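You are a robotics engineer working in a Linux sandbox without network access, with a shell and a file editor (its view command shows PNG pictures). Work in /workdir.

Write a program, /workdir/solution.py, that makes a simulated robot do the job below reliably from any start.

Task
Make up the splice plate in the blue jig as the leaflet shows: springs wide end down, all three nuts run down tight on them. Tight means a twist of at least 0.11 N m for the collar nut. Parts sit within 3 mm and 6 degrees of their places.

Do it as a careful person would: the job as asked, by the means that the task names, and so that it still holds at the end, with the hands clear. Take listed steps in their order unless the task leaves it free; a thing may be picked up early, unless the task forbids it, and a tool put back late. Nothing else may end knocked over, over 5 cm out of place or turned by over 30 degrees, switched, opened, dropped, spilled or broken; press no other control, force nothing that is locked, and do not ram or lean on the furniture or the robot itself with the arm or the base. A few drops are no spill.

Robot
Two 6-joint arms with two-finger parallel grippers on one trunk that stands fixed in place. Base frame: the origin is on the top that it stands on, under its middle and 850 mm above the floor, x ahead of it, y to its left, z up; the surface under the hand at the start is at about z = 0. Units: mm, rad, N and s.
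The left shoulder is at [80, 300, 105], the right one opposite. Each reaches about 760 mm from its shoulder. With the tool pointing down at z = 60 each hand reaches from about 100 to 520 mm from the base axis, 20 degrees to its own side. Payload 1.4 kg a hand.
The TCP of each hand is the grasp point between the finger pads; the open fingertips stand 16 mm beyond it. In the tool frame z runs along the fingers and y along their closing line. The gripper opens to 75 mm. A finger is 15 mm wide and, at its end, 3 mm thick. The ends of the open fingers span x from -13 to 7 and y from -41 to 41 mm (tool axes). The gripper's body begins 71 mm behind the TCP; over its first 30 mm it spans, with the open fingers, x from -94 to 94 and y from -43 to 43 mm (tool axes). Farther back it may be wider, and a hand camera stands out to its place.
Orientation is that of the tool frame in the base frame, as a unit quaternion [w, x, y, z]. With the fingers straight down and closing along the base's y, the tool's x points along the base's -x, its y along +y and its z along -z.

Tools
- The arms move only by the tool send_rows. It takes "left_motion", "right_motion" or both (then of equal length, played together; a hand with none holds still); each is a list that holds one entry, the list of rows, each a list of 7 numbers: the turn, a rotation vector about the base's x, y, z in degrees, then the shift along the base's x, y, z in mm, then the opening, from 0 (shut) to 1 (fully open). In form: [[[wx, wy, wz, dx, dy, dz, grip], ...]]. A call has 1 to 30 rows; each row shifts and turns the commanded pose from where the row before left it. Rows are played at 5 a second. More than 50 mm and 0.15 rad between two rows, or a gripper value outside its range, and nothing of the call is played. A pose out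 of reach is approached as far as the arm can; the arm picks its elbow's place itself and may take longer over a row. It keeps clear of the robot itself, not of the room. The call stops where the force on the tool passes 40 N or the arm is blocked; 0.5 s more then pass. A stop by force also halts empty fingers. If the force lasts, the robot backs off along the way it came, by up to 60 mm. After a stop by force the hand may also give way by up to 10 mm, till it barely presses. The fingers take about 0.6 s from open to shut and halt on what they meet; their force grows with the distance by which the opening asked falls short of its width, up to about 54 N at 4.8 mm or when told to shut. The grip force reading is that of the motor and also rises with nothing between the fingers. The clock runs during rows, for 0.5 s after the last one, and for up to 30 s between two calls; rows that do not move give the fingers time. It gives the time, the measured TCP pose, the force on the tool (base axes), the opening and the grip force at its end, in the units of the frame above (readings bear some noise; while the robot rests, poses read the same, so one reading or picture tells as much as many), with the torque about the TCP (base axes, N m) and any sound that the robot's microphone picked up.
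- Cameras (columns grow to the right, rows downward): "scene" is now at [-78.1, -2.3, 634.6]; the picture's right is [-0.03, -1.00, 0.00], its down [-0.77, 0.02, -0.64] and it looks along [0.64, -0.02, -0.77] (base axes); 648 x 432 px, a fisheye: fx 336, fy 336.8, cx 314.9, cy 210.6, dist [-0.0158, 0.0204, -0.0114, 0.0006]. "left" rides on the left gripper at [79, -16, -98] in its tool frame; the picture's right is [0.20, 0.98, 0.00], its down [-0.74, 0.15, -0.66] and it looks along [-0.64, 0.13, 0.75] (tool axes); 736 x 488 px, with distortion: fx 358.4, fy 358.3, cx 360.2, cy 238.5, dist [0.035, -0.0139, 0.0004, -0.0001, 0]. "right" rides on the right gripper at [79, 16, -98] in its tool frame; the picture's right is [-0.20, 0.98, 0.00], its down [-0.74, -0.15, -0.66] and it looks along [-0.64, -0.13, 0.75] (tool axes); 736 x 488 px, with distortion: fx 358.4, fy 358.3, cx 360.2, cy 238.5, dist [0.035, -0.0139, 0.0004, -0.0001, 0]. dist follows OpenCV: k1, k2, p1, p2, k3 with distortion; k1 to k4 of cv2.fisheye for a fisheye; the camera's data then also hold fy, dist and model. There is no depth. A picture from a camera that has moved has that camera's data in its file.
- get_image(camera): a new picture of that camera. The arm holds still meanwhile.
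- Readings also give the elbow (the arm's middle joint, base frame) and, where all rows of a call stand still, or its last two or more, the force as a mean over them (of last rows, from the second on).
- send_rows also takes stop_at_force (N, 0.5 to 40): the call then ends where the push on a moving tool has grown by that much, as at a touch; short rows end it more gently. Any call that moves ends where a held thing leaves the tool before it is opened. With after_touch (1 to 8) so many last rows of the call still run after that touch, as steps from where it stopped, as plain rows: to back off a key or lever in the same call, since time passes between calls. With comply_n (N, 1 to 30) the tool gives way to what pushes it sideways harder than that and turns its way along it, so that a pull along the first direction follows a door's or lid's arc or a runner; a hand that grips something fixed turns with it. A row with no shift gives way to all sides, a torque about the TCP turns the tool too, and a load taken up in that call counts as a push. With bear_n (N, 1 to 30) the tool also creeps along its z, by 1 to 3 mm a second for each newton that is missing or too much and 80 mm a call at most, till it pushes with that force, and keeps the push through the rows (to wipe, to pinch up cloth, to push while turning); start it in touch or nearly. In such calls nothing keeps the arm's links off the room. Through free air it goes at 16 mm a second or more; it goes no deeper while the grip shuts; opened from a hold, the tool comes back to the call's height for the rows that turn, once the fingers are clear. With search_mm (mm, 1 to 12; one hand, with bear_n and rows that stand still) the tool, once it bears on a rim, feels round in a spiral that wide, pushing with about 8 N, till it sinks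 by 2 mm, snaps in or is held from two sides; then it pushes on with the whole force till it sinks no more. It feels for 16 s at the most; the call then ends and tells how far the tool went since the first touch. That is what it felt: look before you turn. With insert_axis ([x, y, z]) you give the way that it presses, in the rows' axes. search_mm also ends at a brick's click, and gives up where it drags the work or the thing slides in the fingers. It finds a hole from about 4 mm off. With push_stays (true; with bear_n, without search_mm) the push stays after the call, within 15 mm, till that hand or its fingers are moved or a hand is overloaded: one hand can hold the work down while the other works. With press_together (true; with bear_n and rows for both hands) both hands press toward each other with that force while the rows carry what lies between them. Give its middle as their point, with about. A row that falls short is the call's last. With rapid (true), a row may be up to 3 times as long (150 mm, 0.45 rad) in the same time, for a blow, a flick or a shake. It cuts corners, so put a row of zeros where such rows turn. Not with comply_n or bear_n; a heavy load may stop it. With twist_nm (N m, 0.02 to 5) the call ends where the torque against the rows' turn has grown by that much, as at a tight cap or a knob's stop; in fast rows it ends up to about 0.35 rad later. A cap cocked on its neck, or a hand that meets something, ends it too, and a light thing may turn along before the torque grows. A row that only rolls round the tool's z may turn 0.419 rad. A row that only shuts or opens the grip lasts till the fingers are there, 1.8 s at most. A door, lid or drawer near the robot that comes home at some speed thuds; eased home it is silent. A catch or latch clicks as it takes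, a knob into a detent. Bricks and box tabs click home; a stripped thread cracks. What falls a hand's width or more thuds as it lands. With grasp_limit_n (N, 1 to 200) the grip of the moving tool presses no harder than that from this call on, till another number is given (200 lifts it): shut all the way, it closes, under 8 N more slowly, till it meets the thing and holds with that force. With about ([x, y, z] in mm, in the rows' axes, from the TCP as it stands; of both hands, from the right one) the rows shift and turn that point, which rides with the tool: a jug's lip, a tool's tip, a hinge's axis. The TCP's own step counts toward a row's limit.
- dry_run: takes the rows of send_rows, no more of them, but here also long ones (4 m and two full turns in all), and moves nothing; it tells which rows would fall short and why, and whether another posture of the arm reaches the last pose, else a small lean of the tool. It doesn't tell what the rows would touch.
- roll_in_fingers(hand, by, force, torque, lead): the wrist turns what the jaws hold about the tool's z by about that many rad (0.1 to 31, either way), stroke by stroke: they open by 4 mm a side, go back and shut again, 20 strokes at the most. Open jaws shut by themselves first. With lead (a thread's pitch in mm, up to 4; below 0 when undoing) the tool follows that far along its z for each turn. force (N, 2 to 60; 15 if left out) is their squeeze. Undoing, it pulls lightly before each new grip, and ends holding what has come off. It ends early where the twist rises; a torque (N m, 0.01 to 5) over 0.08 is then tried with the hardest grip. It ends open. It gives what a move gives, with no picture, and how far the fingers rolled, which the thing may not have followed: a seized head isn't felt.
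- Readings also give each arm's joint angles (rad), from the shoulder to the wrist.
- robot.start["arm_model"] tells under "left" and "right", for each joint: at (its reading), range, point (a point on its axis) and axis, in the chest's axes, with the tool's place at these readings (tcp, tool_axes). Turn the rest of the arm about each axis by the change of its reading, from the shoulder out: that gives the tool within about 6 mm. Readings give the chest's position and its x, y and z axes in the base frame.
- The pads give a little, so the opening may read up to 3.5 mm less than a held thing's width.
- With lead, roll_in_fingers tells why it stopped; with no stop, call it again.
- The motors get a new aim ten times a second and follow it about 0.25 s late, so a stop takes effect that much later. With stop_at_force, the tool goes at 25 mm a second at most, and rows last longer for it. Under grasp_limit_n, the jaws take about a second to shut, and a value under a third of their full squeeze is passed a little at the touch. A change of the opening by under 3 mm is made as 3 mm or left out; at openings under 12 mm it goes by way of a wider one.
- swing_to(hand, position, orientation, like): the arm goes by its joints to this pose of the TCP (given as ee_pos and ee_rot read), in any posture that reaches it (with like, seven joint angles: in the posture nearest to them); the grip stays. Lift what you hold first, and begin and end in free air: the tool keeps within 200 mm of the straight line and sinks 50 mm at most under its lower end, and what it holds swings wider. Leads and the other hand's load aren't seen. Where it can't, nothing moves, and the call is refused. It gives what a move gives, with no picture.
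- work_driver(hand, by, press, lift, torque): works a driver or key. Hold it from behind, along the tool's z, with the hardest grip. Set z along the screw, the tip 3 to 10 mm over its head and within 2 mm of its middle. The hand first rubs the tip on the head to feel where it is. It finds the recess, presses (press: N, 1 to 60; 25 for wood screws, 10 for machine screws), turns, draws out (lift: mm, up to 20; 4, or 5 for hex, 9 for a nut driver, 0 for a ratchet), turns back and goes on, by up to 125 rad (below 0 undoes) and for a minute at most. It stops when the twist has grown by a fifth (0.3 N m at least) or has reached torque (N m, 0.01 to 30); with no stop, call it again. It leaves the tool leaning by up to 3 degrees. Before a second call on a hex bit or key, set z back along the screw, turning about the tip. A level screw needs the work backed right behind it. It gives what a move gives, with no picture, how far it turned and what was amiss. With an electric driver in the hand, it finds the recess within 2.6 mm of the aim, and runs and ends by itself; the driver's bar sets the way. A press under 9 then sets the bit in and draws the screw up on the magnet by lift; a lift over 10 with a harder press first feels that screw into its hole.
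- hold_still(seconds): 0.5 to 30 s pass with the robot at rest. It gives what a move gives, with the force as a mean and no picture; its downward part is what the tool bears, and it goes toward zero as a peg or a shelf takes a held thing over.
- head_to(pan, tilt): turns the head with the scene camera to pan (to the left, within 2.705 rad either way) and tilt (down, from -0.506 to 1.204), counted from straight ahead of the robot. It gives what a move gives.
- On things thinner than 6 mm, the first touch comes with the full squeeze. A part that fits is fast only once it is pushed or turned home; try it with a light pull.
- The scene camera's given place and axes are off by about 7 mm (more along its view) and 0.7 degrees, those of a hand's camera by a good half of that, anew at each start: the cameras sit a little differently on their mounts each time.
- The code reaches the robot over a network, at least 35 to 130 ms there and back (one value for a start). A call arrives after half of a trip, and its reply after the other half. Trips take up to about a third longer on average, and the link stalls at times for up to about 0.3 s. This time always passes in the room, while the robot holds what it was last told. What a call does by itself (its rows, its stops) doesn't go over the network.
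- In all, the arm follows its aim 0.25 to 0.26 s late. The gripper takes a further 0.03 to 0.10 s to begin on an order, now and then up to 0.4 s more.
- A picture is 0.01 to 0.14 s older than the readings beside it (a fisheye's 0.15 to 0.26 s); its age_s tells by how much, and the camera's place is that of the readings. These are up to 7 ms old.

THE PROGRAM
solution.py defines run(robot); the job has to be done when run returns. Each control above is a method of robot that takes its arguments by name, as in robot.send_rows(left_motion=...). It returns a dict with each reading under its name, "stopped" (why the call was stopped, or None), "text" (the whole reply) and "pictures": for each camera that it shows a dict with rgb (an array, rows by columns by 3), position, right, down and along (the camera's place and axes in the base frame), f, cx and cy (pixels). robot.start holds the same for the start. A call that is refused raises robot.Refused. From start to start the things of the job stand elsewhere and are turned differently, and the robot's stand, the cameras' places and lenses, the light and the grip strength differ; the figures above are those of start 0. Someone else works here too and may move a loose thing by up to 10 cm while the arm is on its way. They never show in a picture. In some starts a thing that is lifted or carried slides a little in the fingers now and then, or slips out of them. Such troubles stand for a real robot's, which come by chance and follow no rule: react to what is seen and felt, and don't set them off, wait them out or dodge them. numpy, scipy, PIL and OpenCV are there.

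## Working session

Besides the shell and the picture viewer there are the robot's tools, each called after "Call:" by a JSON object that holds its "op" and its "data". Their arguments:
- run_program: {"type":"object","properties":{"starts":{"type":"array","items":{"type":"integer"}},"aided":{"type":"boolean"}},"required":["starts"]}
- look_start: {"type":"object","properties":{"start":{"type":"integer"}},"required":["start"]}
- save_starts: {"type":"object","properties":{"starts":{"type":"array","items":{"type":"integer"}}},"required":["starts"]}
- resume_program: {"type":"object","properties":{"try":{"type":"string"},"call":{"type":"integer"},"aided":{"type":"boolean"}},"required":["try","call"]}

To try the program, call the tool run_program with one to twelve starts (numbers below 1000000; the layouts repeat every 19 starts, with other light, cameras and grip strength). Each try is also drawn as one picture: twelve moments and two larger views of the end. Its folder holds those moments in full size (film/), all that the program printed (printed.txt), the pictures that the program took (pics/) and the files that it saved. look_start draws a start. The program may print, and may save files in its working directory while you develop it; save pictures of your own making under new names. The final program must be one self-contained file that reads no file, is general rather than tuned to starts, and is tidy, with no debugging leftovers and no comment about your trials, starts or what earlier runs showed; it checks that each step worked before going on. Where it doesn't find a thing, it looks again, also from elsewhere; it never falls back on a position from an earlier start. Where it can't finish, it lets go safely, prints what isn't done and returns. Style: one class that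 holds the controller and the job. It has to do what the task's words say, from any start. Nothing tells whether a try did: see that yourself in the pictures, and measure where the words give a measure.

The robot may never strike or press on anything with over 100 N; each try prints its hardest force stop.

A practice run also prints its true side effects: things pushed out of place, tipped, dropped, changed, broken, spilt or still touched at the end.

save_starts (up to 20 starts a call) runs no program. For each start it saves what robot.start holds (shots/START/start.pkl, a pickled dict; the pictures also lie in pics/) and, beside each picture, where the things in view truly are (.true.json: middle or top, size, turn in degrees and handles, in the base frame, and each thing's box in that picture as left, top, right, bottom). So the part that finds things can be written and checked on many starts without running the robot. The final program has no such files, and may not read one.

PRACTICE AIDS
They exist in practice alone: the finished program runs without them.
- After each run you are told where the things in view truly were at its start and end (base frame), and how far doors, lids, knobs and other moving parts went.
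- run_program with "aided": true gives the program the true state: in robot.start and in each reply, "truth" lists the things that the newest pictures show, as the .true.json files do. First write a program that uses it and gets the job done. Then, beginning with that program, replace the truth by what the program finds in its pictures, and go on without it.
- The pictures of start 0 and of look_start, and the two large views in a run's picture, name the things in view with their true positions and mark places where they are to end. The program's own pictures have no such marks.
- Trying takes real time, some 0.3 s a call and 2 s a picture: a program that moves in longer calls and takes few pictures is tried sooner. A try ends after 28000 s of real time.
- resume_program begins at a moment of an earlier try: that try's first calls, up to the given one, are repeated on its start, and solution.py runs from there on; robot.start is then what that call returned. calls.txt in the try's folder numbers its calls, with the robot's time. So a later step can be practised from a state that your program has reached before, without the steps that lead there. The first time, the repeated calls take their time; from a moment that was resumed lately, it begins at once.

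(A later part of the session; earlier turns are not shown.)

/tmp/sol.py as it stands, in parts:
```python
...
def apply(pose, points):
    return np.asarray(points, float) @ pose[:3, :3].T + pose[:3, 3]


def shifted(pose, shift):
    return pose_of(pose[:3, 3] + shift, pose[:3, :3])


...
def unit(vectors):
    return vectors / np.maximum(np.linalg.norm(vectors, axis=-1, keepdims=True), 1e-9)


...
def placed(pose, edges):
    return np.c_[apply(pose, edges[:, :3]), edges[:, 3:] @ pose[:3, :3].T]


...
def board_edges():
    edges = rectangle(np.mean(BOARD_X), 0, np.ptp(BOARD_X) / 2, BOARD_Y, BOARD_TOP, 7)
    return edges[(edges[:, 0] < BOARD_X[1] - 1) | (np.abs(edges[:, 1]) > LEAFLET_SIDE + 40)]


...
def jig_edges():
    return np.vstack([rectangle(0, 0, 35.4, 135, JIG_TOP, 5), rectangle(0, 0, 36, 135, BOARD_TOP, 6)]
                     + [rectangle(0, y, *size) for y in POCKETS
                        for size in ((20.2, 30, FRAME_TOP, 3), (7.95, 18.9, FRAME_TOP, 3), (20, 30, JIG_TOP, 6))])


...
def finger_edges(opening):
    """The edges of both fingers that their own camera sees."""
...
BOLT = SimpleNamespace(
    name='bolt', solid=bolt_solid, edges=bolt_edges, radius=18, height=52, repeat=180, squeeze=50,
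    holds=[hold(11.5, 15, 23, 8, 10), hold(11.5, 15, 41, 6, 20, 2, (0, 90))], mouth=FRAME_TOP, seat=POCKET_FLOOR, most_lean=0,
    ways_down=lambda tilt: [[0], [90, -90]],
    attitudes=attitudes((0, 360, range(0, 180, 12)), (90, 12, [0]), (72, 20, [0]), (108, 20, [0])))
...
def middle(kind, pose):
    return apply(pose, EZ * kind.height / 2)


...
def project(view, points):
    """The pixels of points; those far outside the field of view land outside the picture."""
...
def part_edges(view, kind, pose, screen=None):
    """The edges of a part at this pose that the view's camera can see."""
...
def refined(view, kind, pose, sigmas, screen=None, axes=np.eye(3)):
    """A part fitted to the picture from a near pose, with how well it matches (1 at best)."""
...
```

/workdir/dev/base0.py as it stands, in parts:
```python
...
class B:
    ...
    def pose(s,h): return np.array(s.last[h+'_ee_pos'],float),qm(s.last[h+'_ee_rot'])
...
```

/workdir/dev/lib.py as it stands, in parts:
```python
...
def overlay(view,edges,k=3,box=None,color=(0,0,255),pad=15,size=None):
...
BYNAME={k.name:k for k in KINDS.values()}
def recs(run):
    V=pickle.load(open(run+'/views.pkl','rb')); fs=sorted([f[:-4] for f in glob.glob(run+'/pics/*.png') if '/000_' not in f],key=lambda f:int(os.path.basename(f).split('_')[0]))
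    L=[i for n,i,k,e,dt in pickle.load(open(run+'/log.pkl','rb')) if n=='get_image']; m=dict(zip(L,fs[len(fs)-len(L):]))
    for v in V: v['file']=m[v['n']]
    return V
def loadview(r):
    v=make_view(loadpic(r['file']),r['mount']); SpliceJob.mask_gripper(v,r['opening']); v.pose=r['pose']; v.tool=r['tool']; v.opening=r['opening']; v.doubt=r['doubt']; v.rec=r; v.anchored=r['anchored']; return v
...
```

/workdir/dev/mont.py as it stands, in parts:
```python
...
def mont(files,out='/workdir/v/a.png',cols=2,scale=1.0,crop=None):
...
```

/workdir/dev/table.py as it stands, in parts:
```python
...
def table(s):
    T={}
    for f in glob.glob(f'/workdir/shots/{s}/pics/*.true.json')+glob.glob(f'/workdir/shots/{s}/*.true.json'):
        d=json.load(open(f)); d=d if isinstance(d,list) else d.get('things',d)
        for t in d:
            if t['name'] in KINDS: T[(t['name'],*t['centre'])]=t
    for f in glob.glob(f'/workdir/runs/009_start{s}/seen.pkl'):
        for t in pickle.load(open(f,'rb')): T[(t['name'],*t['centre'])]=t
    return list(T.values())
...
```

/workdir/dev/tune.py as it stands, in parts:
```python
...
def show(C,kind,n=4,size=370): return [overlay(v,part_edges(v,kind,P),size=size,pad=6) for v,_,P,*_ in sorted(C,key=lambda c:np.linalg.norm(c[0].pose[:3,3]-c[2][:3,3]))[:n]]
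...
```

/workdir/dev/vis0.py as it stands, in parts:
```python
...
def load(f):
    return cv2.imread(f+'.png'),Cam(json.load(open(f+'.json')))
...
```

```bash
cd /workdir; cut -c1-170 runs/010_start0/dev.txt; echo; cut -c1-170 runs/010_start14/dev.txt | head -60
```

```text
jig 0.58785397
cal 3
cal 3
  22  plan bolt 100.0 ('left', 'lean', 0, 'lvl', 23, 'open', 30.5, 'direct')
  25  locate True 0.67 bolt [-74.5 317.   37.8] lean 0.2 yaw 29 | true [-74. 314.  38.] tilt 0 yaw -150.0
  25  plan bolt 100.0 ('left', 'lean', 0, 'lvl', 23, 'open', 30.5, 'direct')
  27  locate True 0.65 bolt [-74.5 316.4  37.6] lean 0.2 yaw 29 | true [-74. 314.  38.] tilt 0 yaw -150.0
  38  adv 11 short -0.7 miss [ 0.6 -0.3 -0.7 -0.1 -0.1 -0.1] F [-0.5, 0.3, 1.6]
  40 t=64 taken          l [-71.3 318.3  69.3] [-0.2 -0.4] yaw 89 F [0.1, -0.6, -2.8] w 10.7 53.8
  42  load 0.63 d [ 0.5  0.3 -0.7 -0.1 -0.   0.1] bolt [-0.8 97.1 95.7] lean 0.6 yaw -89 | true [-1. 97. 95.] tilt 1 yaw 91.0 jump [ 0.8 -0.1 -0.2]
  49  adv 6 short -0.7 miss [-0.3  0.7 -0.7  0.1 -0.1 -0.2] F [1.3, -0.8, 0.8]
  50  load 0.65 d [ 0.4 -0.1 -0.3  0.1  0.1  0. ] bolt [ -1.  100.7  67.9] lean 0.2 yaw -90 | true [ -1. 100.  67.] tilt 0 yaw 90.0 jump [-0.3 -0.1  0.2]
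  62  adv 12 short 2.4 miss [-1.   0.1  2.4  0.  -0.1 -0. ] F [0.8, -1.0, 22.2]
  62 t=85 set_in True    l [-0.6 99.7 54.7] [0.  0.1] yaw -30 F [0.8, -1.0, 22.2] w 10.7 53.2
    rest bolt [ -1.  100.1  51.4] lean 0.1 yaw -90 | true [  0. 100.  52.] tilt 0 yaw 90.0
  66  plan bolt 0.0 ('left', 'lean', 0, 'lvl', 23, 'open', 30.5, 'direct')
  68  locate True 0.70 bolt [-55.9 230.2  38.2] lean 0.2 yaw 135 | true [-56. 230.  38.] tilt 0 yaw 135.0
  68  plan bolt 0.0 ('left', 'lean', 0, 'lvl', 23, 'open', 30.5, 'direct')
  70  locate True 0.67 bolt [-55.8 230.2  38.2] lean 0.4 yaw 135 | true [-56. 230.  38.] tilt 0 yaw 135.0
  81  adv 11 short 0.2 miss [ 0.4 -0.3  0.2  0.   0.1  0.2] F [-0.1, -0.5, 1.6]
  83 t=106 taken          l [-52.8 230.6  70.4] [-0.8  0.1] yaw -30 F [-0.2, -0.3, -3.2] w 10.5 54.7
  85  load 0.57 d [ 0.4  0.1 -0.4  0.   0.6  1.5] bolt [-3.   0.9 95.8] lean 1.0 yaw 88 | true [-3.  1. 94.] tilt 1 yaw 90.0 jump [-0.6  0.1  0. ]
  90  adv 4 short -0.1 miss [-0.1  0.2 -0.1 -0.1 -0.1  0.1] F [-0.9, -0.2, 0.0]
  91  load 0.61 d [ 0.1 -0.1  0.1  0.1  0.2 -0.1] bolt [ 0.   0.6 67.7] lean 0.4 yaw 90 | true [ 0.  0. 66.] tilt 0 yaw 92.0 jump [ 0.2  0.4 -0.1]
 103  adv 12 short 3.0 miss [-0.2  0.9  3.  -0.3 -0.2 -0.1] F [2.5, -3.4, 15.8]
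 103 t=123 set_in True    l [-0.2  0.3 56.8] [-0.6  0.8] yaw -73 F [2.5, -3.4, 15.8] w 10.5 54.0
    rest bolt [-0.2  0.9 52. ] lean 0.4 yaw 90 | true [ 0.  0. 52.] tilt 0 yaw 91.0
 107  plan bolt -100.0 ('left', 'lean', 0, 'lvl', 23, 'open', 30.5, 'direct')
 109  locate True 0.70 bolt [-69.7 111.9  38.6] lean 0.2 yaw 117 | true [-70. 112.  38.] tilt 0 yaw 118.0
 109  plan bolt -100.0 ('left', 'lean', 0, 'lvl', 23, 'open', 30.5, 'direct')
 111  locate True 0.66 bolt [-69.8 112.1  38.8] lean 0.3 yaw 116 | true [-70. 112.  38.] tilt 0 yaw 118.0
 123  adv 12 short -1.3 miss [ 0.5 -0.  -1.3  0.   0.2 -0.1] F [-2.4, 1.2, 0.1]
 125 t=146 taken          l [-66.8 110.   69.3] [-0.5  0.4] yaw -33 F [0.8, 0.5, -2.4] w 10.5 53.8
 127  load 0.31 d [ 1.4 -0.5 -2.9  0.   0.3 -0.1] bolt [ -2.9 -96.3  99.1] lean 1.1 yaw 91 | true [ -1. -98.  95.] tilt 1 yaw 112.0 jump [-0.4 -0.1 -0.8]
 132  adv 4 short -0.7 miss [ 0.6  0.  -0.7 -0.  -0.1 -0. ] F [1.9, -3.1, 0.0]
 133  load 0.35 d [-0.7  0.   0.3  0.  -0.5 -2.3] bolt [   1.6 -100.4   67. ] lean 0.7 yaw 92 | true [   2. -101.   63.] tilt 0 yaw 111.0 jump [ 0.7 -0.1 -0. ]
 139  adv 6 short 14.0 miss [-0.3  0.5 14.  -0.1  0.1 -0.1] F [2.1, -3.7, 14.5]
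 142  adv 2 short -1.0 miss [-1.3  1.2 -1.   0.7  0.6 -0.2] F [3.2, -3.5, 0.4]
 143  load 0.39 d [ 0.8  0.   0.1 -0.1  0.9 -0.2] bolt [ -0.4 -97.5  66.5] lean 1.7 yaw 90 | true [  1. -99.  63.] tilt 1 yaw 109.0 jump [ 1.2  0.9 -0.4]
 151  adv 8 short 14.4 miss [ 0.4  0.1 14.4  0.2 -0.2  0.1] F [-1.9, 3.4, 4.7]
 155  adv 3 short -0.1 miss [-0.8  0.9 -0.1  0.   0.4  0.1] F [0.9, -1.9, -0.6]
 156  load 0.33 d [-0.6  0.1  0.1 -0.1 -0.5 -1.5] bolt [ -1.6 -99.9  67.7] lean 0.3 yaw 91 | true [  -1. -101.   65.] tilt 0 yaw 109.0 jump [-1.1 -0.5 -0.2]
 163  adv 7 short 13.7 miss [ 0.1 -0.1 13.7 -0.2  0.1 -0. ] F [-1.4, 2.3, 7.4]
 167  adv 3 short -2.2 miss [-1.6  2.4 -2.2  0.8  0.5 -0.2] F [3.1, -4.5, -0.1]
 168  load 0.36 d [ 0.4 -0.3  0.1  0.4  0.5 -0.2] bolt [ -1.9 -97.1  65.9] lean 1.5 yaw 90 | true [  0. -99.  63.] tilt 1 yaw 107.0 jump [-0.1  0.4  0.2]
 177  adv 9 short 13.6 miss [ 0.8 -0.  13.6 -0.3 -0.2  0.1] F [-1.0, 0.9, 6.3]
 178 t=190 set_in False   l [   1.1 -101.6   73.5] [-0.3 -0.2] yaw -64 F [-0.9, 1.6, -3.2] w 10.5 54.1
 179  load 0.32 d [ 0.5 -0.1  0.1  0.2  0.5 -1.8] bolt [   1.3 -100.1   71.7] lean 0.8 yaw 92 | true [   2. -101.   69.] tilt 1 yaw 107.0 jump [ 1.4  0.3 -0.3]
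CHECKPOINT end 180

jig 0.6705255
cal 3
cal 3
  22  plan bolt 100.0 ('left', 'lean', 0, 'lvl', 23, 'open', 30.5, 'direct')
  25  locate True 0.63 bolt [220.4 288.4  37.5] lean 0.6 yaw 139 | true [219. 289.  38.] tilt 0 yaw -40.0
  25  plan bolt 100.0 ('left', 'lean', 0, 'lvl', 23, 'open', 30.5, 'direct')
  27  locate True 0.63 bolt [220.3 288.2  37.4] lean 0.7 yaw 140 | true [219. 289.  38.] tilt 0 yaw -40.0
  39  adv 12 short -2.1 miss [-0.2 -0.3 -2.1 -0.   0.  -0.2] F [4.8, 2.0, 0.4]
  41 t=69 taken          l [223.4 290.2  71.4] [-1.3 -1.2] yaw 4 F [-7.1, -3.5, -3.1] w 10.5 49.4
  43  load 0.66 d [ 0.5  0.   0.1  0.1 -0.3 -1.8] bolt [ 0.2 98.2 94.1] lean 0.6 yaw 93 | true [ 1. 98. 92.] tilt 1 yaw -86.0 jump [0.9 0.1 0.8]
  49  adv 5 short 0.0 miss [ 0.6  0.5  0.   0.1 -0.  -0. ] F [-0.3, -0.4, 1.0]
  50  load 0.72 d [ 0.5 -0.  -0.1 -0.   0.4 -0.8] bolt [ 0.2 99.9 67.8] lean 0.5 yaw 90 | true [ 1. 99. 66.] tilt 1 yaw -89.0 jump [-0.2 -0.9 -0.3]
  65  adv 15 short 0.7 miss [-3.5  0.8  0.7  0.6  0.6  0.5] F [2.4, -5.6, 28.0]
  65 t=92 set_in True    l [ -3.1 100.2  52.7] [ 0.5 -0.6] yaw -48 F [2.4, -5.6, 28.0] w 10.5 49.2
    rest bolt [ -3.6 100.9  49.7] lean 0.9 yaw 90 | true [  0. 100.  52.] tilt 0 yaw -90.0
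  69  plan bolt 0.0 ('left', 'lean', 0, 'lvl', 23, 'open', 30.5, 'direct')
  71  locate True 0.65 bolt [-84.1 289.3  38.2] lean 0.2 yaw 18 | true [-84. 282.  38.] tilt 0 yaw 18.0
  71  plan bolt 0.0 ('left', 'lean', 0, 'lvl', 23, 'open', 30.5, 'direct')
  73  locate True 0.64 bolt [-84.3 289.3  38.2] lean 0.2 yaw 18 | true [-84. 282.  38.] tilt 0 yaw 18.0
  86  adv 13 short 0.8 miss [ 0.5 -0.6  0.8 -0.1 -0.1  0.1] F [-0.6, 0.6, 17.4]
  88 t=119 taken          l [-83.2 292.7  66.3] [-0.2 -0.7] yaw 78 F [1.5, 0.1, -3.0] w 10.8 46.4
  90  load 0.33 d [ 3.9 -0.  11.9 -0.  -0.6  2. ] bolt [-4.8  2.7 86. ] lean 0.4 yaw -92 | true [-8.  5. 99.] tilt 1 yaw -67.0 jump [1.6 0.1 0.3]
  95  adv 4 short -0.7 miss [-0.1  0.2 -0.7 -0.   0.1 -0. ] F [0.6, 0.0, 0.8]
  96  load 0.38 d [ 3.2 -0.2 -4.   0.3 -1.5  0.4] bolt [-3.   2.7 71.8] lean 1.6 yaw -91 | true [-2.  3. 80.] tilt 1 yaw -65.0 jump [0.6 0.8 0.4]
 108  adv 12 short 3.1 miss [-0.  -0.1  3.1 -0.1 -0.2  0.2] F [1.7, -1.1, 18.0]
 108 t=141 set_in True    l [ 7.2 -3.7 65.5] [ 1.7 -0.8] yaw -27 F [1.7, -1.1, 18.0] w 10.5 46.2
    rest bolt [ 0.  -0.1 52.1] lean 0.2 yaw -90 | true [-2. -2. 61.] tilt 0 yaw -66.0
 112  plan bolt -100.0 ('left', 'lean', -35, 'lvl', 41, 'open', 30.5, 'relay')
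 114  locate True 0.67 bolt [-72.6 118.9  37.9] lean 0.8 yaw 152 | true [-72. 118.  38.] tilt 0 yaw -27.0
 114  plan bolt -100.0 ('left', 'lean', -40, 'lvl', 41, 'open', 30.5, 'relay')
 116  locate True 0.79 bolt [-73.6 119.3  37.4] lean 1.0 yaw 151 | true [-72. 118.  38.] tilt 0 yaw -27.0
 123  adv 7 short -0.3 miss [-2.  -0.6  1.1  0.1  0.3  0.2] F [3.4, -2.3, 4.0]
 125 t=162 taken          l [-63.8 117.6  81.2] [34.3 -8.8] yaw -12 F [0.5, -0.5, -2.3] w 10.8 50.4
 126  load 0.67 d [ 0.5  0.5 -0.4 -0.4 -0.4  0.6] bolt [-67.8 119.2  57.4] lean 3.5 yaw 150 | true [-67. 118.  59.] tilt 2 yaw -27.0 jump [-0.4 -0.3 -0.6]
 128  load 0.70 d [-1.9  0.6  1.4  0.5 -0.4 -1.7] bolt [-63.8 125.   78.7] lean 8.2 yaw -155 | true [-63. 125.  82.] tilt 7 yaw 26.0 jump [0.6 0.1 0.2]
 142  adv 13 short 4.2 miss [-0.8 -1.   4.2 -0.3  0.8  0.1] F [-0.8, -0.4, 4.8]
 145  plan bolt -100.0 ('left', 'lean', -40, 'lvl', 41, 'open', 30.5, 'relay')
 147  locate True 0.69 bolt [-68.  118.4  34.7] lean 0.1 yaw 25 | true [-67. 118.  38.] tilt 0 yaw 26.0
 147  plan bolt -100.0 ('left', 'lean', -40, 'lvl', 41, 'open', 30.5, 'relay')
 149  locate True 0.69 bolt [-68.3 117.7  34.2] lean 0.1 yaw 27 | true [-67. 118.  38.] tilt 0 yaw 26.0
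 156  adv 7 short -0.6 miss [-0.2 -0.  -0.7  0.  -0.  -0.1] F [2.5, 1.4, -0.7]
 158 t=199 taken          l [-60.3 122.8  78.5] [27.1 23.3] yaw 40 F [0.4, 0.1, -2.7] w 10.8 47.7
 159  load 0.65 d [ 1.9  0.3 -4.7 -2.5  0.2  2.5] bolt [-64.4 120.1  61.1] lean 1.2 yaw 24 | true [-64. 120.  61.] tilt 1 yaw 25.0 jump [-0.8 -0.1 -0.2]
 161  load 0.64 d [ 0.3  0.1 -0.4 -0.3 -0.1  0. ] bolt [-63.8 147.3  81.3] lean 5.4 yaw 12 | true [-64. 147.  80.] tilt 5 yaw 15.0 jump [ 0.6 -0.7  0.5]
 172  adv 10 short 9.1 miss [-1.6 -1.   9.1 -0.1  0.6 -0. ] F [3.1, 2.7, 2.7]
 175  plan bolt -100.0 ('left', 'lean', -35, 'lvl', 41, 'open', 30.5, 'relay')
 177  locate True 0.58 bolt [-67.6 148.5  39.1] lean 0.8 yaw 11 | true [-67. 148.  38.] tilt 0 yaw 13.0
 177  plan bolt -100.0 ('left', 'lean', -35, 'lvl', 41, 'open', 30.5, 'relay')
 179  locate True 0.66 bolt [-67.8 148.5  39.1] lean 1.0 yaw 11 | true [-67. 148.  38.] tilt 0 yaw 13.0
 186  adv 7 short -0.4 miss [ 0.1 -0.1 -0.5  0.2 -0.2  0.1] F [2.8, 1.3, -0.8]
 188 t=232 taken          l [-59.3 151.9  86.3] [28.3 13.2] yaw 27 F [1.3, 0.5, -3.3] w 10.5 47.0
 189  load 0.71 d [ 1.4  0.  -3.5 -0.8 -0.4  0.5] bolt [-63.9 149.6  66.8] lean 2.5 yaw 10 | true [-64. 150.  63.] tilt 1 yaw 13.0 jump [-0.4 -0.4 -0.4]
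 191  load 0.73 d [-0.2  0.1  0.2 -0.3 -0.   0. ] bolt [-67.2 150.6  78.5] lean 2.4 yaw 11 | true [-67. 151.  75.] tilt 1 yaw 14.0 jump [-0.   0.2  0.1]
 201  adv 9 short 11.8 miss [-1.4 -1.2 11.8 -0.2  0.7  0.2] F [1.7, 0.3, 5.0]
Traceback (most recent call last):
  File "solution.py", line 1407, in run
    try: main(R, job)
         ~~~~^^^^^^^^
  File "solution.py", line 1427, in main
    ok = job.set_in(arm, place); brief(job, arm, f'set_in {ok}')
```

```bash
cd /workdir; ls -l --time-style=full-iso runs/010_start14 | awk '{print $7,$9}' | cut -c1-8,19-; ls -l --time-style=full-iso runs/010_start14/pics/*.png | awk '{print substr($7,1,8), substr($9,length($9)-12)}' | tr '\n' ' '; head -30 runs/010_start14/calls.txt | cut -c1-100; cat dev/mont.py
```

```text
 
00:00:00 calls.txt
16:35:27 dev.txt
16:35:59 film
00:00:00 film.png
16:35:27 log.pkl
16:35:00 pics
16:35:27 printed.txt
16:27:02 solution.py
16:35:28 views.pkl
00:00:00 /000_left.png 00:00:00 000_right.png 00:00:00 000_scene.png 00:00:00 009_scene.png 00:00:00 /010_left.png 00:00:00 /012_left.png 00:00:00 /015_left.png 00:00:00 /018_left.png 00:00:00 019_right.png 00:00:00 024_right.png 00:00:00 026_right.png 00:00:00 029_right.png 00:00:00 /033_left.png 00:00:00 /035_left.png 00:00:00 /055_left.png 00:00:00 /063_left.png 00:00:00 /085_left.png 00:00:00 /088_left.png 00:00:00 /090_left.png 00:00:00 /110_left.png 00:00:00 /116_left.png 00:00:00 /134_left.png 00:00:00 /137_left.png 00:00:00 /139_left.png 00:00:00 /150_left.png 00:00:00 /152_left.png 00:00:00 /173_left.png 00:00:00 /176_left.png 00:00:00 /186_left.png 00:00:00 /189_left.png 00:00:00 /206_left.png 00:00:00 /209_left.png 00:00:00 /219_left.png 00:00:00 /221_left.png 1 1.2 s send_rows
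2 3.9 s send_rows
3 5.7 s send_rows
4 8.4 s send_rows
5 9.8 s head_to
6 10.9 s hold_still
7 11.1 s get_image
8 12.0 s get_image
9 15.4 s send_rows
10 15.6 s get_image
11 19.3 s send_rows
12 19.5 s get_image
13 24.5 s send_rows
14 24.7 s get_image
15 24.9 s get_image
16 30.0 s send_rows
17 35.2 s send_rows
18 35.4 s get_image
19 38.7 s send_rows
20 38.9 s get_image
21 43.9 s send_rows
22 44.0 s get_image
23 49.8 s send_rows
24 52.9 s send_rows
25 53.1 s get_image
26 54.8 s send_rows
27 54.9 s get_image
28 55.9 s send_rows
29 56.8 s send_rows
30 57.6 s send_rows
import sys,cv2,numpy as np
def mont(files,out='/workdir/v/a.png',cols=2,scale=1.0,crop=None):
    ims=[]
    for f in files:
        im=cv2.imread(f) if isinstance(f,str) else f
        if crop: im=im[crop[1]:crop[3],crop[0]:crop[2]]
        im=cv2.resize(im,None,fx=scale,fy=scale,interpolation=cv2.INTER_CUBIC if scale>1 else cv2.INTER_AREA)
        if isinstance(f,str): cv2.putText(im,f.split('/')[-1][:-4],(3,13),0,0.45,(0,255,255),1)
        ims.append(im)
    H=max(i.shape[0] for i in ims);W=max(i.shape[1] for i in ims)
    ims=[cv2.copyMakeBorder(i,0,H-i.shape[0],0,W-i.shape[1],0) for i in ims]
    while len(ims)%cols: ims.append(ims[0]*0)
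    cv2.imwrite(out,np.vstack([np.hstack(ims[i:i+cols]) for i in range(0,len(ims),cols)]))
if __name__=='__main__':
    import argparse
    a=argparse.ArgumentParser();a.add_argument('f',nargs='+');a.add_argument('-c',type=int,default=2);a.add_argument('-s',type=float,default=1);a.add_argument('-o',default='/workdir/v/a.png');a.add_argument('-k',type=int,nargs=4)
    a=a.parse_args();mont(a.f,a.o,a.c,a.s,a.k)
```

```bash
cd /workdir; cat > dev/show.py <<'EOF'
# show.py run n n ... : pictures of calls n with what the program believed (fixtures cyan, things red)
from lib import *
import argparse
a=argparse.ArgumentParser(); a.add_argument('run'); a.add_argument('n',nargs='+',type=int); a.add_argument('-z',action='store_true'); a.add_argument('-s',type=float,default=.66); a.add_argument('-c',type=int,default=3); a.add_argument('-p',action='store_true'); a=a.parse_args()
V={r['n']:r for r in recs('/workdir/runs/'+a.run)}; ims=[]
for n in a.n:
    r=V[n]; v=loadview(r)
    E=[board_edges(),jig_edges()]+[part_edges(v,BYNAME[k],p) for k,p in r['fitted']+r.get('loose',[])]
    if r['held']: E.append(part_edges(v,BYNAME[r['held'][0]],r['tool']@r['held'][1]))
    E=np.vstack(E)[:0 if a.p else None]
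    if a.z:
        c=project(v,apply(r['tool'],[0,0,30])); im=overlay(v,E,box=[c[0]-120,c[1]-140,c[0]+120,c[1]+100],size=int(736*a.s))
    else: im=overlay(v,E,k=a.s,box=[0,0,736,488])
    cv2.putText(im,str(n),(3,13),0,.45,(0,255,255),1); ims.append(im)
mont(ims,cols=min(a.c,len(ims)))
EOF
cd dev; python show.py 010_start14 71 73 90 114 -c 2 -s 0.8
```

```text
(no output)
```

View /workdir/v/a.png

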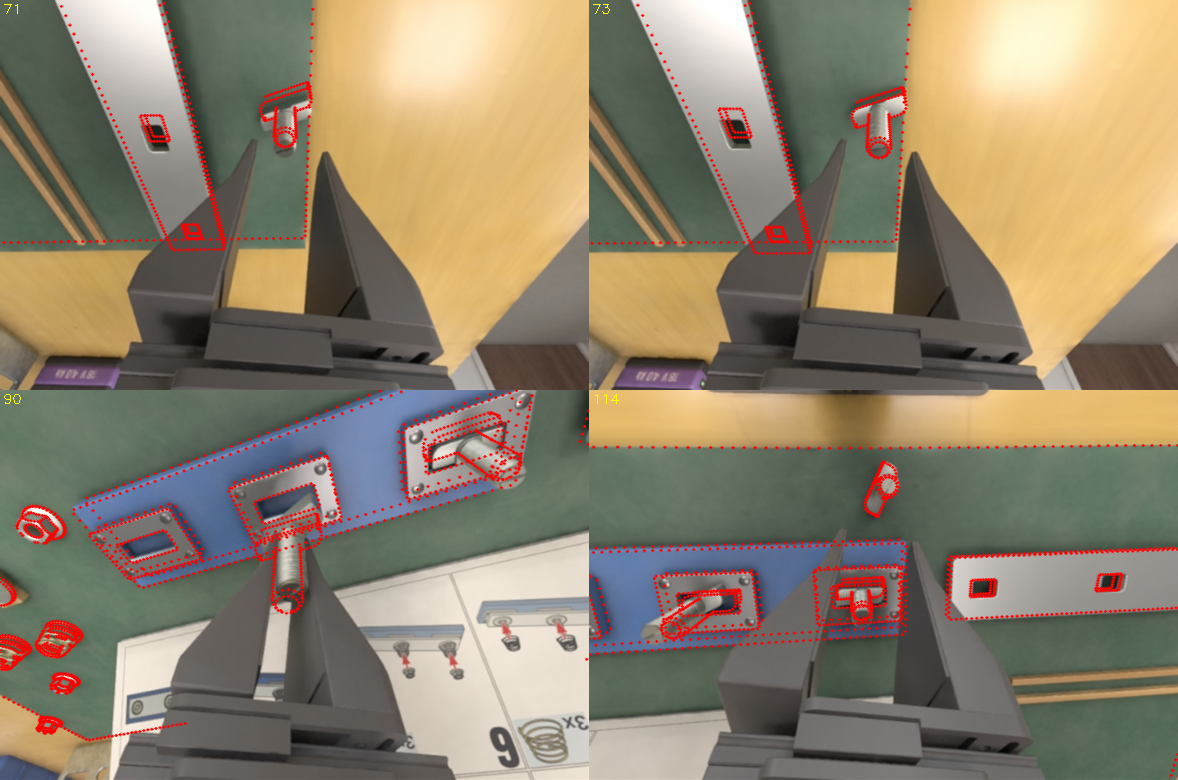

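```bash
cd /workdir; cat > dev/raw.py <<'EOF'
# raw.py run side n0 n1 : raw calls
import pickle,sys,numpy as np
np.set_printoptions(linewidth=200,suppress=True,precision=1)
run,side,a,b=sys.argv[1],{'l':'left','r':'right'}[sys.argv[2]],int(sys.argv[3]),int(sys.argv[4])
for name,n,k,e,_ in pickle.load(open(f'/workdir/runs/{run}/log.pkl','rb')):
    if a<=n<=b and side+'_ee_pos' in e:
        m=k.get(side+'_motion'); s=np.sum(m[0],0) if m else None
        print(n,'%.1f'%e['time_s'],'cmd',s[3:6] if m else k,'pos',np.array(e[side+'_ee_pos']),'F',np.array(e[side+'_wrist_force']),'T',e[side+'_wrist_torque'],'w',e[side+'_width'],e['stopped'] or '')
EOF
python dev/raw.py 010_start14 l 81 88; python dev/raw.py 010_start14 l 57 67;  python dev/raw.py 010_start0 l 120 126
```

```text
81 111.6 cmd [ 0.2  0.5 -4. ] pos [132.2 495.8  52.5] F [-0.1 -0.9  1.9] T [-0.05, -0.03, -0.04] w 30.6 
82 112.5 cmd [-0.  -0.2 -4. ] pos [131.8 495.2  48.7] F [-0.1  1.1  2.2] T [-0.07, -0.02, -0.03] w 30.6 
83 113.3 cmd [ 0.2  0.1 -4. ] pos [132.  495.1  44.6] F [-0.9 -0.2  1.4] T [-0.05, -0.03, -0.01] w 30.6 
84 114.2 cmd [ 0.1  0.2 -4. ] pos [132.2 495.   41.9] F [-1.4 -1.   7.2] T [-0.04, -0.12, 0.0] w 30.6 
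85 115.0 cmd [-0.1  0.2 -2.1] pos [132.5 494.8  41.1] F [ 0.1  2.4 17.6] T [-0.11, -0.29, 0.0] w 30.6 
86 115.9 cmd [-0.2  0.3 -1.4] pos [132.6 494.7  40.9] F [-0.6  0.6 17.4] T [-0.07, -0.31, 0.05] w 30.6 
87 117.7 cmd [0. 0. 0.] pos [133.6 493.2  41.1] F [-0.1  0.4 19.2] T [-0.18, 0.03, 0.01] w 10.8 
88 119.4 cmd [ 0.2  0.3 30. ] pos [133.3 499.1  63.3] F [ 1.5  0.1 -3. ] T [0.02, -0.06, 0.0] w 10.8 
57 85.5 cmd [-0.2  0.  -2. ] pos [232.6 299.2  62.3] F [-0.2  0.4  1.8] T [0.02, -0.01, -0.02] w 10.5 
58 86.4 cmd [ 0.2  0.5 -2. ] pos [232.8 299.3  59.9] F [0.9 0.3 2.3] T [0.0, 0.06, -0.02] w 10.5 
59 87.2 cmd [ 0.   0.1 -2. ] pos [232.8 299.1  57.8] F [-0.1  1.2  1. ] T [-0.03, 0.07, -0.03] w 10.5 
60 88.1 cmd [ 0.   0.2 -2. ] pos [232.5 299.2  55.5] F [ 1.3 -0.3  6.2] T [-0.07, 0.05, -0.06] w 10.5 
61 88.9 cmd [ 0.1  0.2 -2. ] pos [232.3 299.3  55.1] F [ 2.2 -0.9 13.3] T [-0.15, 0.02, 0.0] w 10.5 
62 89.8 cmd [ 0.1  0.1 -2. ] pos [231.7 299.8  54.4] F [ 1.8 -2.1 21.7] T [-0.2, 0.08, 0.0] w 10.5 
63 90.7 cmd [ 0.2  0.1 -2. ] pos [231.2 300.1  53.7] F [ 1.5 -2.1 22.6] T [-0.2, 0.08, 0.01] w 10.5 
64 91.5 cmd [ 0.3  0.  -2. ] pos [229.6 300.6  51.7] F [ 1.2 -2.5 25.5] T [-0.19, 0.07, 0.0] w 10.5 
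65 92.4 cmd [ 0.5 -0.1 -1.6] pos [229.3 300.9  51.2] F [ 2.4 -5.6 28. ] T [-0.13, 0.1, 0.01] w 10.5 
66 93.8 cmd [0. 0. 0.] pos [232.  303.8  51.5] F [ 1.6 -1.9 27. ] T [-0.48, 0.27, 0.07] w 24.3 
67 95.5 cmd [ 0.2 -0.7 25. ] pos [236.  299.6  68.1] F [ 0.   0.2 -1.9] T [0.04, -0.06, -0.02] w 24.6 
120 140.2 cmd [-0.3  0.1 -4. ] pos [207.5 209.1  48.9] F [ 0.3 -0.9  1.7] T [0.0, 0.11, 0.02] w 30.7 
121 141.2 cmd [-0.1 -0.4 -4. ] pos [207.3 208.3  44.6] F [-0.1  0.   1.7] T [-0.02, 0.08, 0.01] w 30.7 
122 141.9 cmd [ 0. -0. -4.] pos [206.9 208.6  41.3] F [-0.5  0.3  1.3] T [0.01, 0.06, -0.02] w 30.7 
123 142.7 cmd [ 0.3 -0.2 -0.8] pos [207.9 208.3  39.6] F [-2.4  1.2  0.1] T [-0.02, 0.06, 0.0] w 30.7 
124 144.1 cmd [0. 0. 0.] pos [206.8 208.   39.9] F [ 0.9 -0.4  1.9] T [-0.04, 0.04, -0.01] w 10.5 
125 145.7 cmd [ 0.1 -0.1 30. ] pos [210.5 206.1  66.5] F [ 0.8  0.5 -2.4] T [-0.04, -0.02, 0.0] w 10.5 
126 148.7 cmd [  63.9 -211.4   30.2] pos [273.1  -2.3  99.7] F [ 2.3 -3.4  0.5] T [0.03, 0.03, 0.02] w 10.5 
```

```bash
cd /workdir/dev; cat > /tmp/t.py <<'EOF'
import sys; sys.path.insert(0,'/workdir/dev')
from lib import *
ims=[]
for run,ns in (('010_start14',(27,73,116)),('010_start0',(27,70,111))):
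  V={r['n']:r for r in recs('/workdir/runs/'+run)}
  for n in ns:
    r=V[n]; v=loadview(r); p=min([p for k,p in r['loose'] if k=='bolt'],key=lambda p:np.linalg.norm(p[:3,3]-r['tool'][:3,3]))
    th=refined(v,BOLT,p,(3,3,.3,.3,.3,5)); ray=unit(middle(BOLT,th.pose)-v.pose[:3,3]); o=[]
    for d in range(-12,13,3):
        f=refined(v,BOLT,shifted(th.pose,ray*d),(3,3,.1,.3,.3,5)); g=refined(v,BOLT,shifted(th.pose,ray*d),(5,5,5,.3,.3,5)); o.append('%.2f>%.1f'%(f.match,g.pose[2,3]))
    print(run,n,*o)
    ims.append(overlay(v,part_edges(v,BOLT,th.pose),size=380))
mont(ims,cols=3)
EOF
python /tmp/t.py
```

```text
010_start14 27 0.35>12.3 0.52>12.1 0.55>11.9 0.61>11.7 0.62>11.5 0.61>11.3 0.58>11.0 0.52>10.9 0.49>10.6
010_start14 73 0.57>16.9 0.58>16.4 0.61>14.0 0.65>13.0 0.65>12.5 0.61>12.0 0.52>11.5 0.48>10.5 0.45>8.7
010_start14 116 0.52>16.4 0.52>14.4 0.55>13.4 0.71>12.3 0.77>11.3 0.78>9.6 0.77>8.7 0.74>7.1 0.70>5.2
010_start0 27 0.50>14.3 0.56>12.8 0.63>12.4 0.64>11.9 0.66>11.8 0.64>11.3 0.62>11.1 0.57>10.7 0.54>4.6
010_start0 70 0.33>13.2 0.52>12.9 0.59>12.6 0.64>12.4 0.67>12.2 0.66>11.9 0.59>11.7 0.55>11.4 0.51>11.0
010_start0 111 0.48>14.5 0.53>14.1 0.62>13.7 0.65>13.5 0.66>13.2 0.66>12.8 0.63>12.6 0.59>12.3 0.55>12.0
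```

View /workdir/v/a.png

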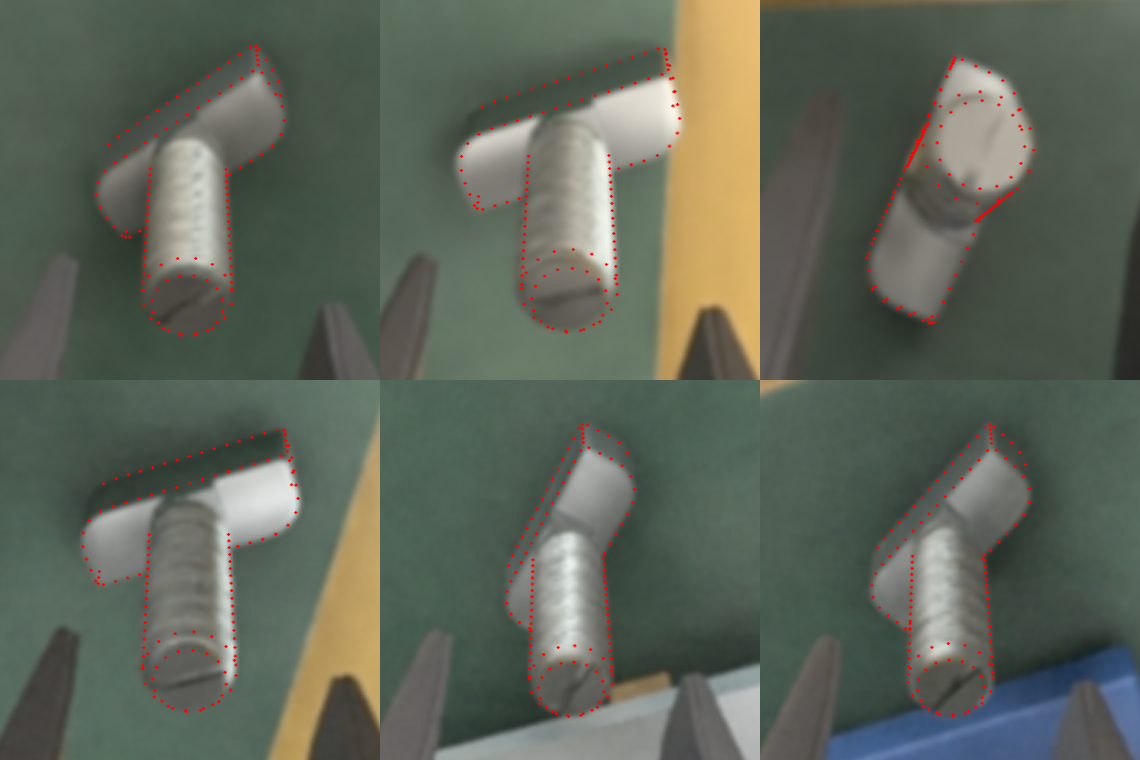

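```bash
cd /workdir/dev; cat > /tmp/t.py <<'EOF'
import sys; sys.path.insert(0,'/workdir/dev')
from lib import *
ims=[]
for run,ns in (('010_start14',(10,73,90)),('010_start0',(10,70,85))):
  V={r['n']:r for r in recs('/workdir/runs/'+run)}
  for n in ns:
    r=V[n]; v=loadview(r); print(r['mount'][:3,3],r['opening'])
    c=project(v,apply(r['tool'],[0,0,5])); w=140 if n==10 else 80
    ims.append(overlay(v,placed(r['tool'],finger_edges(r['opening'])),box=[c[0]-w,c[1]-w*.7,c[0]+w,c[1]+w*1.3],size=400))
mont(ims,cols=3)
EOF
python /tmp/t.py
```

```text
[ 76.45 -15.61 -96.73] 75.0
[ 76.45 -15.61 -96.73] 30.6
[ 76.45 -15.61 -96.73] 10.5
[ 80.21 -17.74 -99.62] 75.0
[ 80.21 -17.74 -99.62] 30.7
[ 80.21 -17.74 -99.62] 10.5
```

View /workdir/v/a.png

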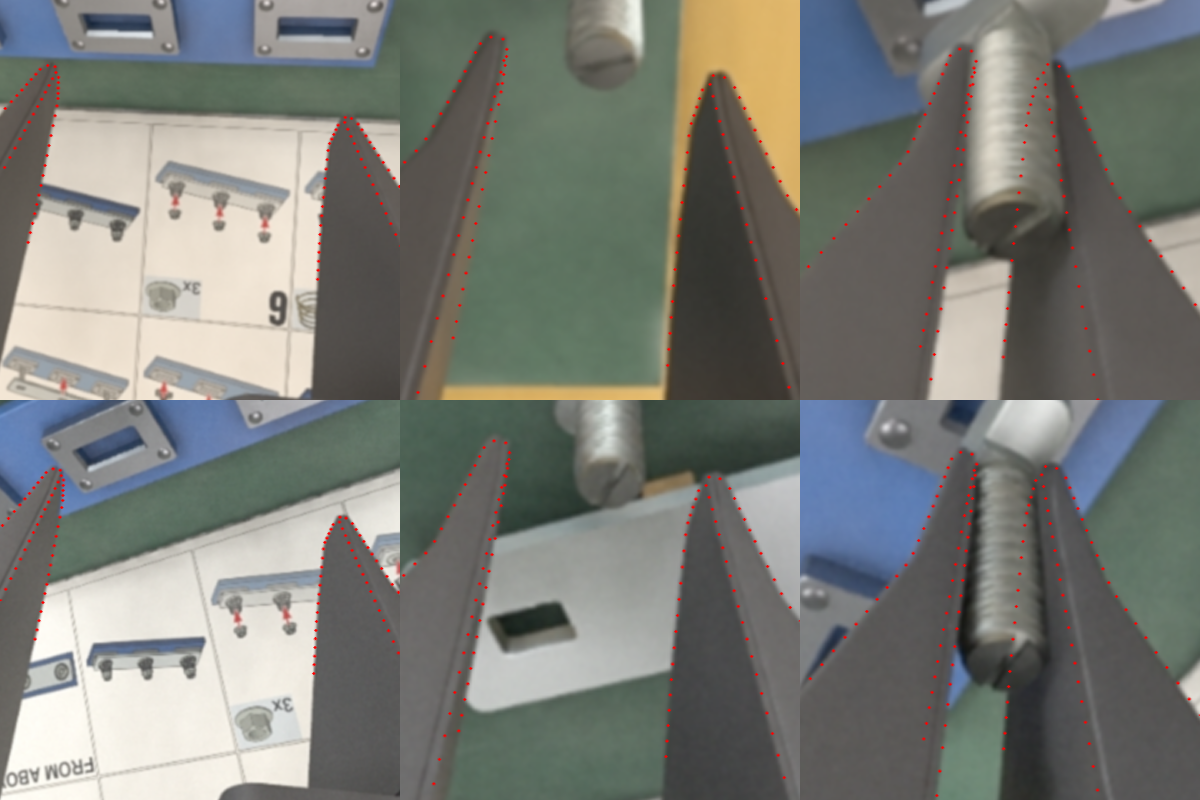

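```bash
cd /workdir; ls runs/010_start14/film; python dev/raw.py 010_start14 l 70 81 | cut -c1-120; python - <<'EOF'
import pickle
L=pickle.load(open('/workdir/runs/010_start14/log.pkl','rb'))
for name,n,k,e,_ in L:
    if n in (72,76,80,84,87,88): print(n,e['left_joint angles'],e['left_ee_rot'],[ (t['centre'],t['tilt'],t['yaw']) for t in e.get('truth',[]) if t['name']=='bare bolt'])
EOF
```

```text
00_0s.png
01_11s.png
02_30s.png
03_50s.png
04_65s.png
05_84s.png
06_108s.png
07_132s.png
08_158s.png
09_189s.png
10_222s.png
11_248s.png
70 102.5 cmd [-101.6  189.5   -3.2] pos [131.7 487.7  97. ] F [-0.6 -2.7 -0.7] T [-0.02, 0.06, -0.02] w 30.6 
72 104.5 cmd [  1.2   8.  -13.9] pos [133.4 496.3  84.2] F [ 0.  -1.1  1.2] T [-0.05, 0.03, -0.04] w 30.6 
74 105.6 cmd [-0.6 -0.3 -4. ] pos [132.9 495.9  80.2] F [ 0.1 -1.3  1.4] T [0.01, 0.03, -0.04] w 30.6 
75 106.5 cmd [-0.4 -0.1 -4. ] pos [133.  495.   75.1] F [-0.1  1.8  1.3] T [-0.03, 0.01, 0.01] w 30.6 
76 107.3 cmd [-0.4  0.3 -4. ] pos [132.6 496.3  72. ] F [0.8 0.7 1.8] T [-0.06, 0.0, 0.02] w 30.6 
77 108.2 cmd [-0.2 -0.4 -4. ] pos [132.9 495.8  68.2] F [-0.1  0.4  1.8] T [-0.04, -0.01, -0.01] w 30.6 
78 109.0 cmd [-0.4 -0.1 -4. ] pos [132.1 495.1  64.4] F [-0.7 -0.2  1.6] T [-0.05, 0.01, 0.0] w 30.6 
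79 109.9 cmd [ 0.1  0.2 -4. ] pos [132.5 495.1  60.1] F [-0.2 -1.1  1.5] T [-0.08, -0.05, -0.02] w 30.6 
80 110.8 cmd [-0.2  0.2 -4. ] pos [131.8 494.5  56.3] F [ 0.2 -1.4  2. ] T [-0.04, -0.03, -0.01] w 30.6 
81 111.6 cmd [ 0.2  0.5 -4. ] pos [132.2 495.8  52.5] F [-0.1 -0.9  1.9] T [-0.05, -0.03, -0.04] w 30.6 
72 [-1.208, -0.096, 0.0, 2.073, 1.126, 1.611, 0.126] [0.006, -0.618, 0.785, 0.027] [([230.0, 300.0, 52.0], 0, -90.0), ([146.0, 482.0, 38.0], 0, 18.0), ([158.0, 318.0, 38.0], 0, -27.0)]
76 [-1.21, -0.091, 0.0, 2.117, 1.072, 1.611, 0.124] [0.008, -0.619, 0.785, 0.028] [([230.0, 300.0, 52.0], 0, -90.0), ([146.0, 482.0, 38.0], 0, 18.0), ([158.0, 318.0, 38.0], 0, -27.0)]
80 [-1.21, -0.075, 0.0, 2.169, 1.012, 1.614, 0.122] [0.005, -0.618, 0.786, 0.028] [([230.0, 300.0, 52.0], 0, -90.0), ([146.0, 482.0, 38.0], 0, 18.0), ([158.0, 318.0, 38.0], 0, -27.0)]
84 [-1.206, -0.056, 0.0, 2.211, 0.949, 1.614, 0.126] [0.005, -0.618, 0.786, 0.029] [([230.0, 300.0, 52.0], 0, -90.0), ([146.0, 482.0, 38.0], 0, 18.0), ([158.0, 318.0, 38.0], 0, -27.0)]
87 [-1.211, -0.051, 0.0, 2.21, 0.955, 1.599, 0.124] [0.005, -0.62, 0.785, 0.018] [([230.0, 300.0, 52.0], 0, -90.0), ([147.0, 475.0, 38.0], 1, 44.0), ([158.0, 318.0, 38.0], 0, -27.0)]
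88 [-1.21, -0.075, 0.0, 2.136, 1.033, 1.614, 0.127] [0.008, -0.62, 0.784, 0.031] [([230.0, 300.0, 52.0], 0, -90.0), ([146.0, 482.0, 58.0], 1, 44.0), ([158.0, 318.0, 38.0], 0, -27.0)]
```

```bash
cd /workdir; cat > dev/tr.py <<'EOF'
# tr.py run side name n0 n1 : truth of nearest thing of that name to the tool, per call, in read tool frame too
import pickle,sys,numpy as np
from scipy.spatial.transform import Rotation as Ro
np.set_printoptions(linewidth=200,suppress=True,precision=1)
run,side,nm,a,b=sys.argv[1],{'l':'left','r':'right'}[sys.argv[2]],sys.argv[3],int(sys.argv[4]),int(sys.argv[5])
for name,n,k,e,_ in pickle.load(open(f'/workdir/runs/{run}/log.pkl','rb')):
    if a<=n<=b and side+'_ee_pos' in e:
        p=np.array(e[side+'_ee_pos']); q=e[side+'_ee_rot']; R=Ro.from_quat([*q[1:],q[0]]).as_matrix()
        T=[t for t in e.get('truth',[]) if nm in t['name']]; t=min(T,key=lambda t:np.linalg.norm(t['centre']-p)) if T else None
        yaw=np.degrees(np.arctan2(-R[1,0],-R[0,0]))
        print(n,'%.0f'%e['time_s'],p,'yaw %.0f'%yaw,'F',np.array(e[side+'_wrist_force']),'w',e[side+'_width'],t and ('| %s tilt %s yaw %.0f rel %s %.0f'%(np.array(t['centre']).astype(int),t['tilt'],t['yaw'],(t['centre']-p)@R,(t['yaw']-yaw+180)%360-180)),e['stopped'] or '')
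EOF
python dev/tr.py 010_start0 l bolt 122 131; python dev/tr.py 010_start0 l bolt 38 44;  python dev/tr.py 010_start0 l bolt 81 86; python dev/tr.py 010_start14 l bolt 39 44
```

```text
122 142 [206.9 208.6  41.3] yaw -31 F [-0.5  0.3  1.3] w 30.7 | [210 212  38] tilt 0 yaw 118 rel [-0.8  4.6  3.2] 149 
123 143 [207.9 208.3  39.6] yaw -31 F [-2.4  1.2  0.1] w 30.7 | [210 212  38] tilt 0 yaw 118 rel [0.2 4.3 1.5] 149 
124 144 [206.8 208.   39.9] yaw -31 F [ 0.9 -0.4  1.9] w 10.5 | [211 212  38] tilt 0 yaw 138 rel [-1.5  5.6  1.8] 169 
125 146 [210.5 206.1  66.5] yaw -31 F [ 0.8  0.5 -2.4] w 10.5 | [215 210  64] tilt 1 yaw 138 rel [-1.7  5.7  2.5] 169 
126 149 [273.1  -2.3  99.7] yaw -57 F [ 2.3 -3.4  0.5] w 10.5 | [279   2  95] tilt 1 yaw 112 rel [0.5 7.4 4.6] 169 
128 150 [275.5  -6.7  77.8] yaw -57 F [0.2 0.9 2.1] w 10.5 | [282  -2  74] tilt 1 yaw 112 rel [0.6 8.1 3.6] 169 
129 151 [275.9  -5.3  72.7] yaw -57 F [ 1.7 -3.9  0. ] w 10.5 | [282  -1  68] tilt 1 yaw 111 rel [0.5 7.5 4.6] 168 
130 152 [277.   -6.4  71.5] yaw -57 F [ 1.8 -3.1  1.1] w 10.5 | [283  -2  67] tilt 1 yaw 111 rel [0.7 7.5 4.3] 168 
131 153 [276.6  -6.6  69.9] yaw -58 F [ 1.3 -2.1  1.4] w 10.5 | [283  -2  66] tilt 1 yaw 111 rel [0.6 7.9 3.7] 169 
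38 61 [206.4 422.1  40.6] yaw 91 F [-0.5  0.3  1.6] w 30.2 | [206 414  38] tilt 0 yaw -150 rel [8.1 0.7 2.5] 119 
39 62 [206.9 421.6  40.2] yaw 91 F [-0.5  1.6  4.3] w 10.7 | [207 414  38] tilt 0 yaw -150 rel [7.6 0.1 2.1] 119 
40 64 [209.1 424.3  68. ] yaw 91 F [ 0.1 -0.6 -2.8] w 10.7 | [209 416  65] tilt 1 yaw -150 rel [8.4 0.3 2.8] 119 
41 69 [276.4 193.6  97.1] yaw -27 F [-2.6  2.2 -3.7] w 10.7 | [279 197  95] tilt 1 yaw 91 rel [-0.7  4.3  2. ] 118 
43 70 [275.2 197.6  78.6] yaw -28 F [-0.5 -0.4  0.8] w 10.7 | [277 200  77] tilt 1 yaw 90 rel [-0.4  3.   1.5] 118 
44 71 [276.6 196.8  76.5] yaw -28 F [-0.4  0.   1.1] w 10.7 | [279 200  75] tilt 0 yaw 90 rel [-0.6  4.   1.4] 118 
81 103 [223.2 331.2  40.7] yaw -28 F [-0.1 -0.5  1.6] w 30.7 | [224 330  38] tilt 0 yaw 135 rel [-1.2 -0.7  2.7] 163 
82 104 [223.8 331.3  40.4] yaw -28 F [0.8 0.7 3.5] w 10.5 | [224 331  38] tilt 0 yaw 135 rel [-0.2 -0.2  2.4] 163 
83 106 [226.3 331.9  67.8] yaw -28 F [-0.2 -0.3 -3.2] w 10.5 | [227 331  65] tilt 1 yaw 135 rel [-0.9 -0.5  2.8] 163 
84 109 [272.3  96.2  98.2] yaw -73 F [-0.1 -0.6  1.6] w 10.5 | [277 101  95] tilt 1 yaw 90 rel [3.3 5.9 3.1] 163 
86 110 [274.8  96.3  77.6] yaw -72 F [ 1.2 -1.4  1.1] w 10.5 | [279 101  73] tilt 0 yaw 91 rel [3.3 5.5 4.5] 163 
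39 65 [448.5 493.3  41.8] yaw 2 F [4.8 2.  0.4] w 30.3 | [449 489  38] tilt 0 yaw -40 rel [-0.3 -4.6  3.5] -42 
40 67 [448.8 494.3  42.3] yaw 2 F [2.4 1.  1.2] w 10.5 | [449 489  38] tilt 0 yaw -37 rel [ 0.1 -5.6  3.9] -39 
41 69 [451.7 495.5  73.1] yaw 2 F [-7.1 -3.5 -3.1] w 10.5 | [452 491  69] tilt 1 yaw -37 rel [ 0.  -4.8  3.7] -39 
42 73 [233.2 297.6  95.2] yaw -48 F [3.2 0.3 0.5] w 10.5 | [231 298  92] tilt 1 yaw -86 rel [ 1.8 -1.5  3.2] -38 
44 75 [230.3 299.   77.3] yaw -50 F [1.1 1.  0.7] w 10.5 | [228 299  74] tilt 1 yaw -89 rel [ 1.4 -1.9  3.2] -39 
```

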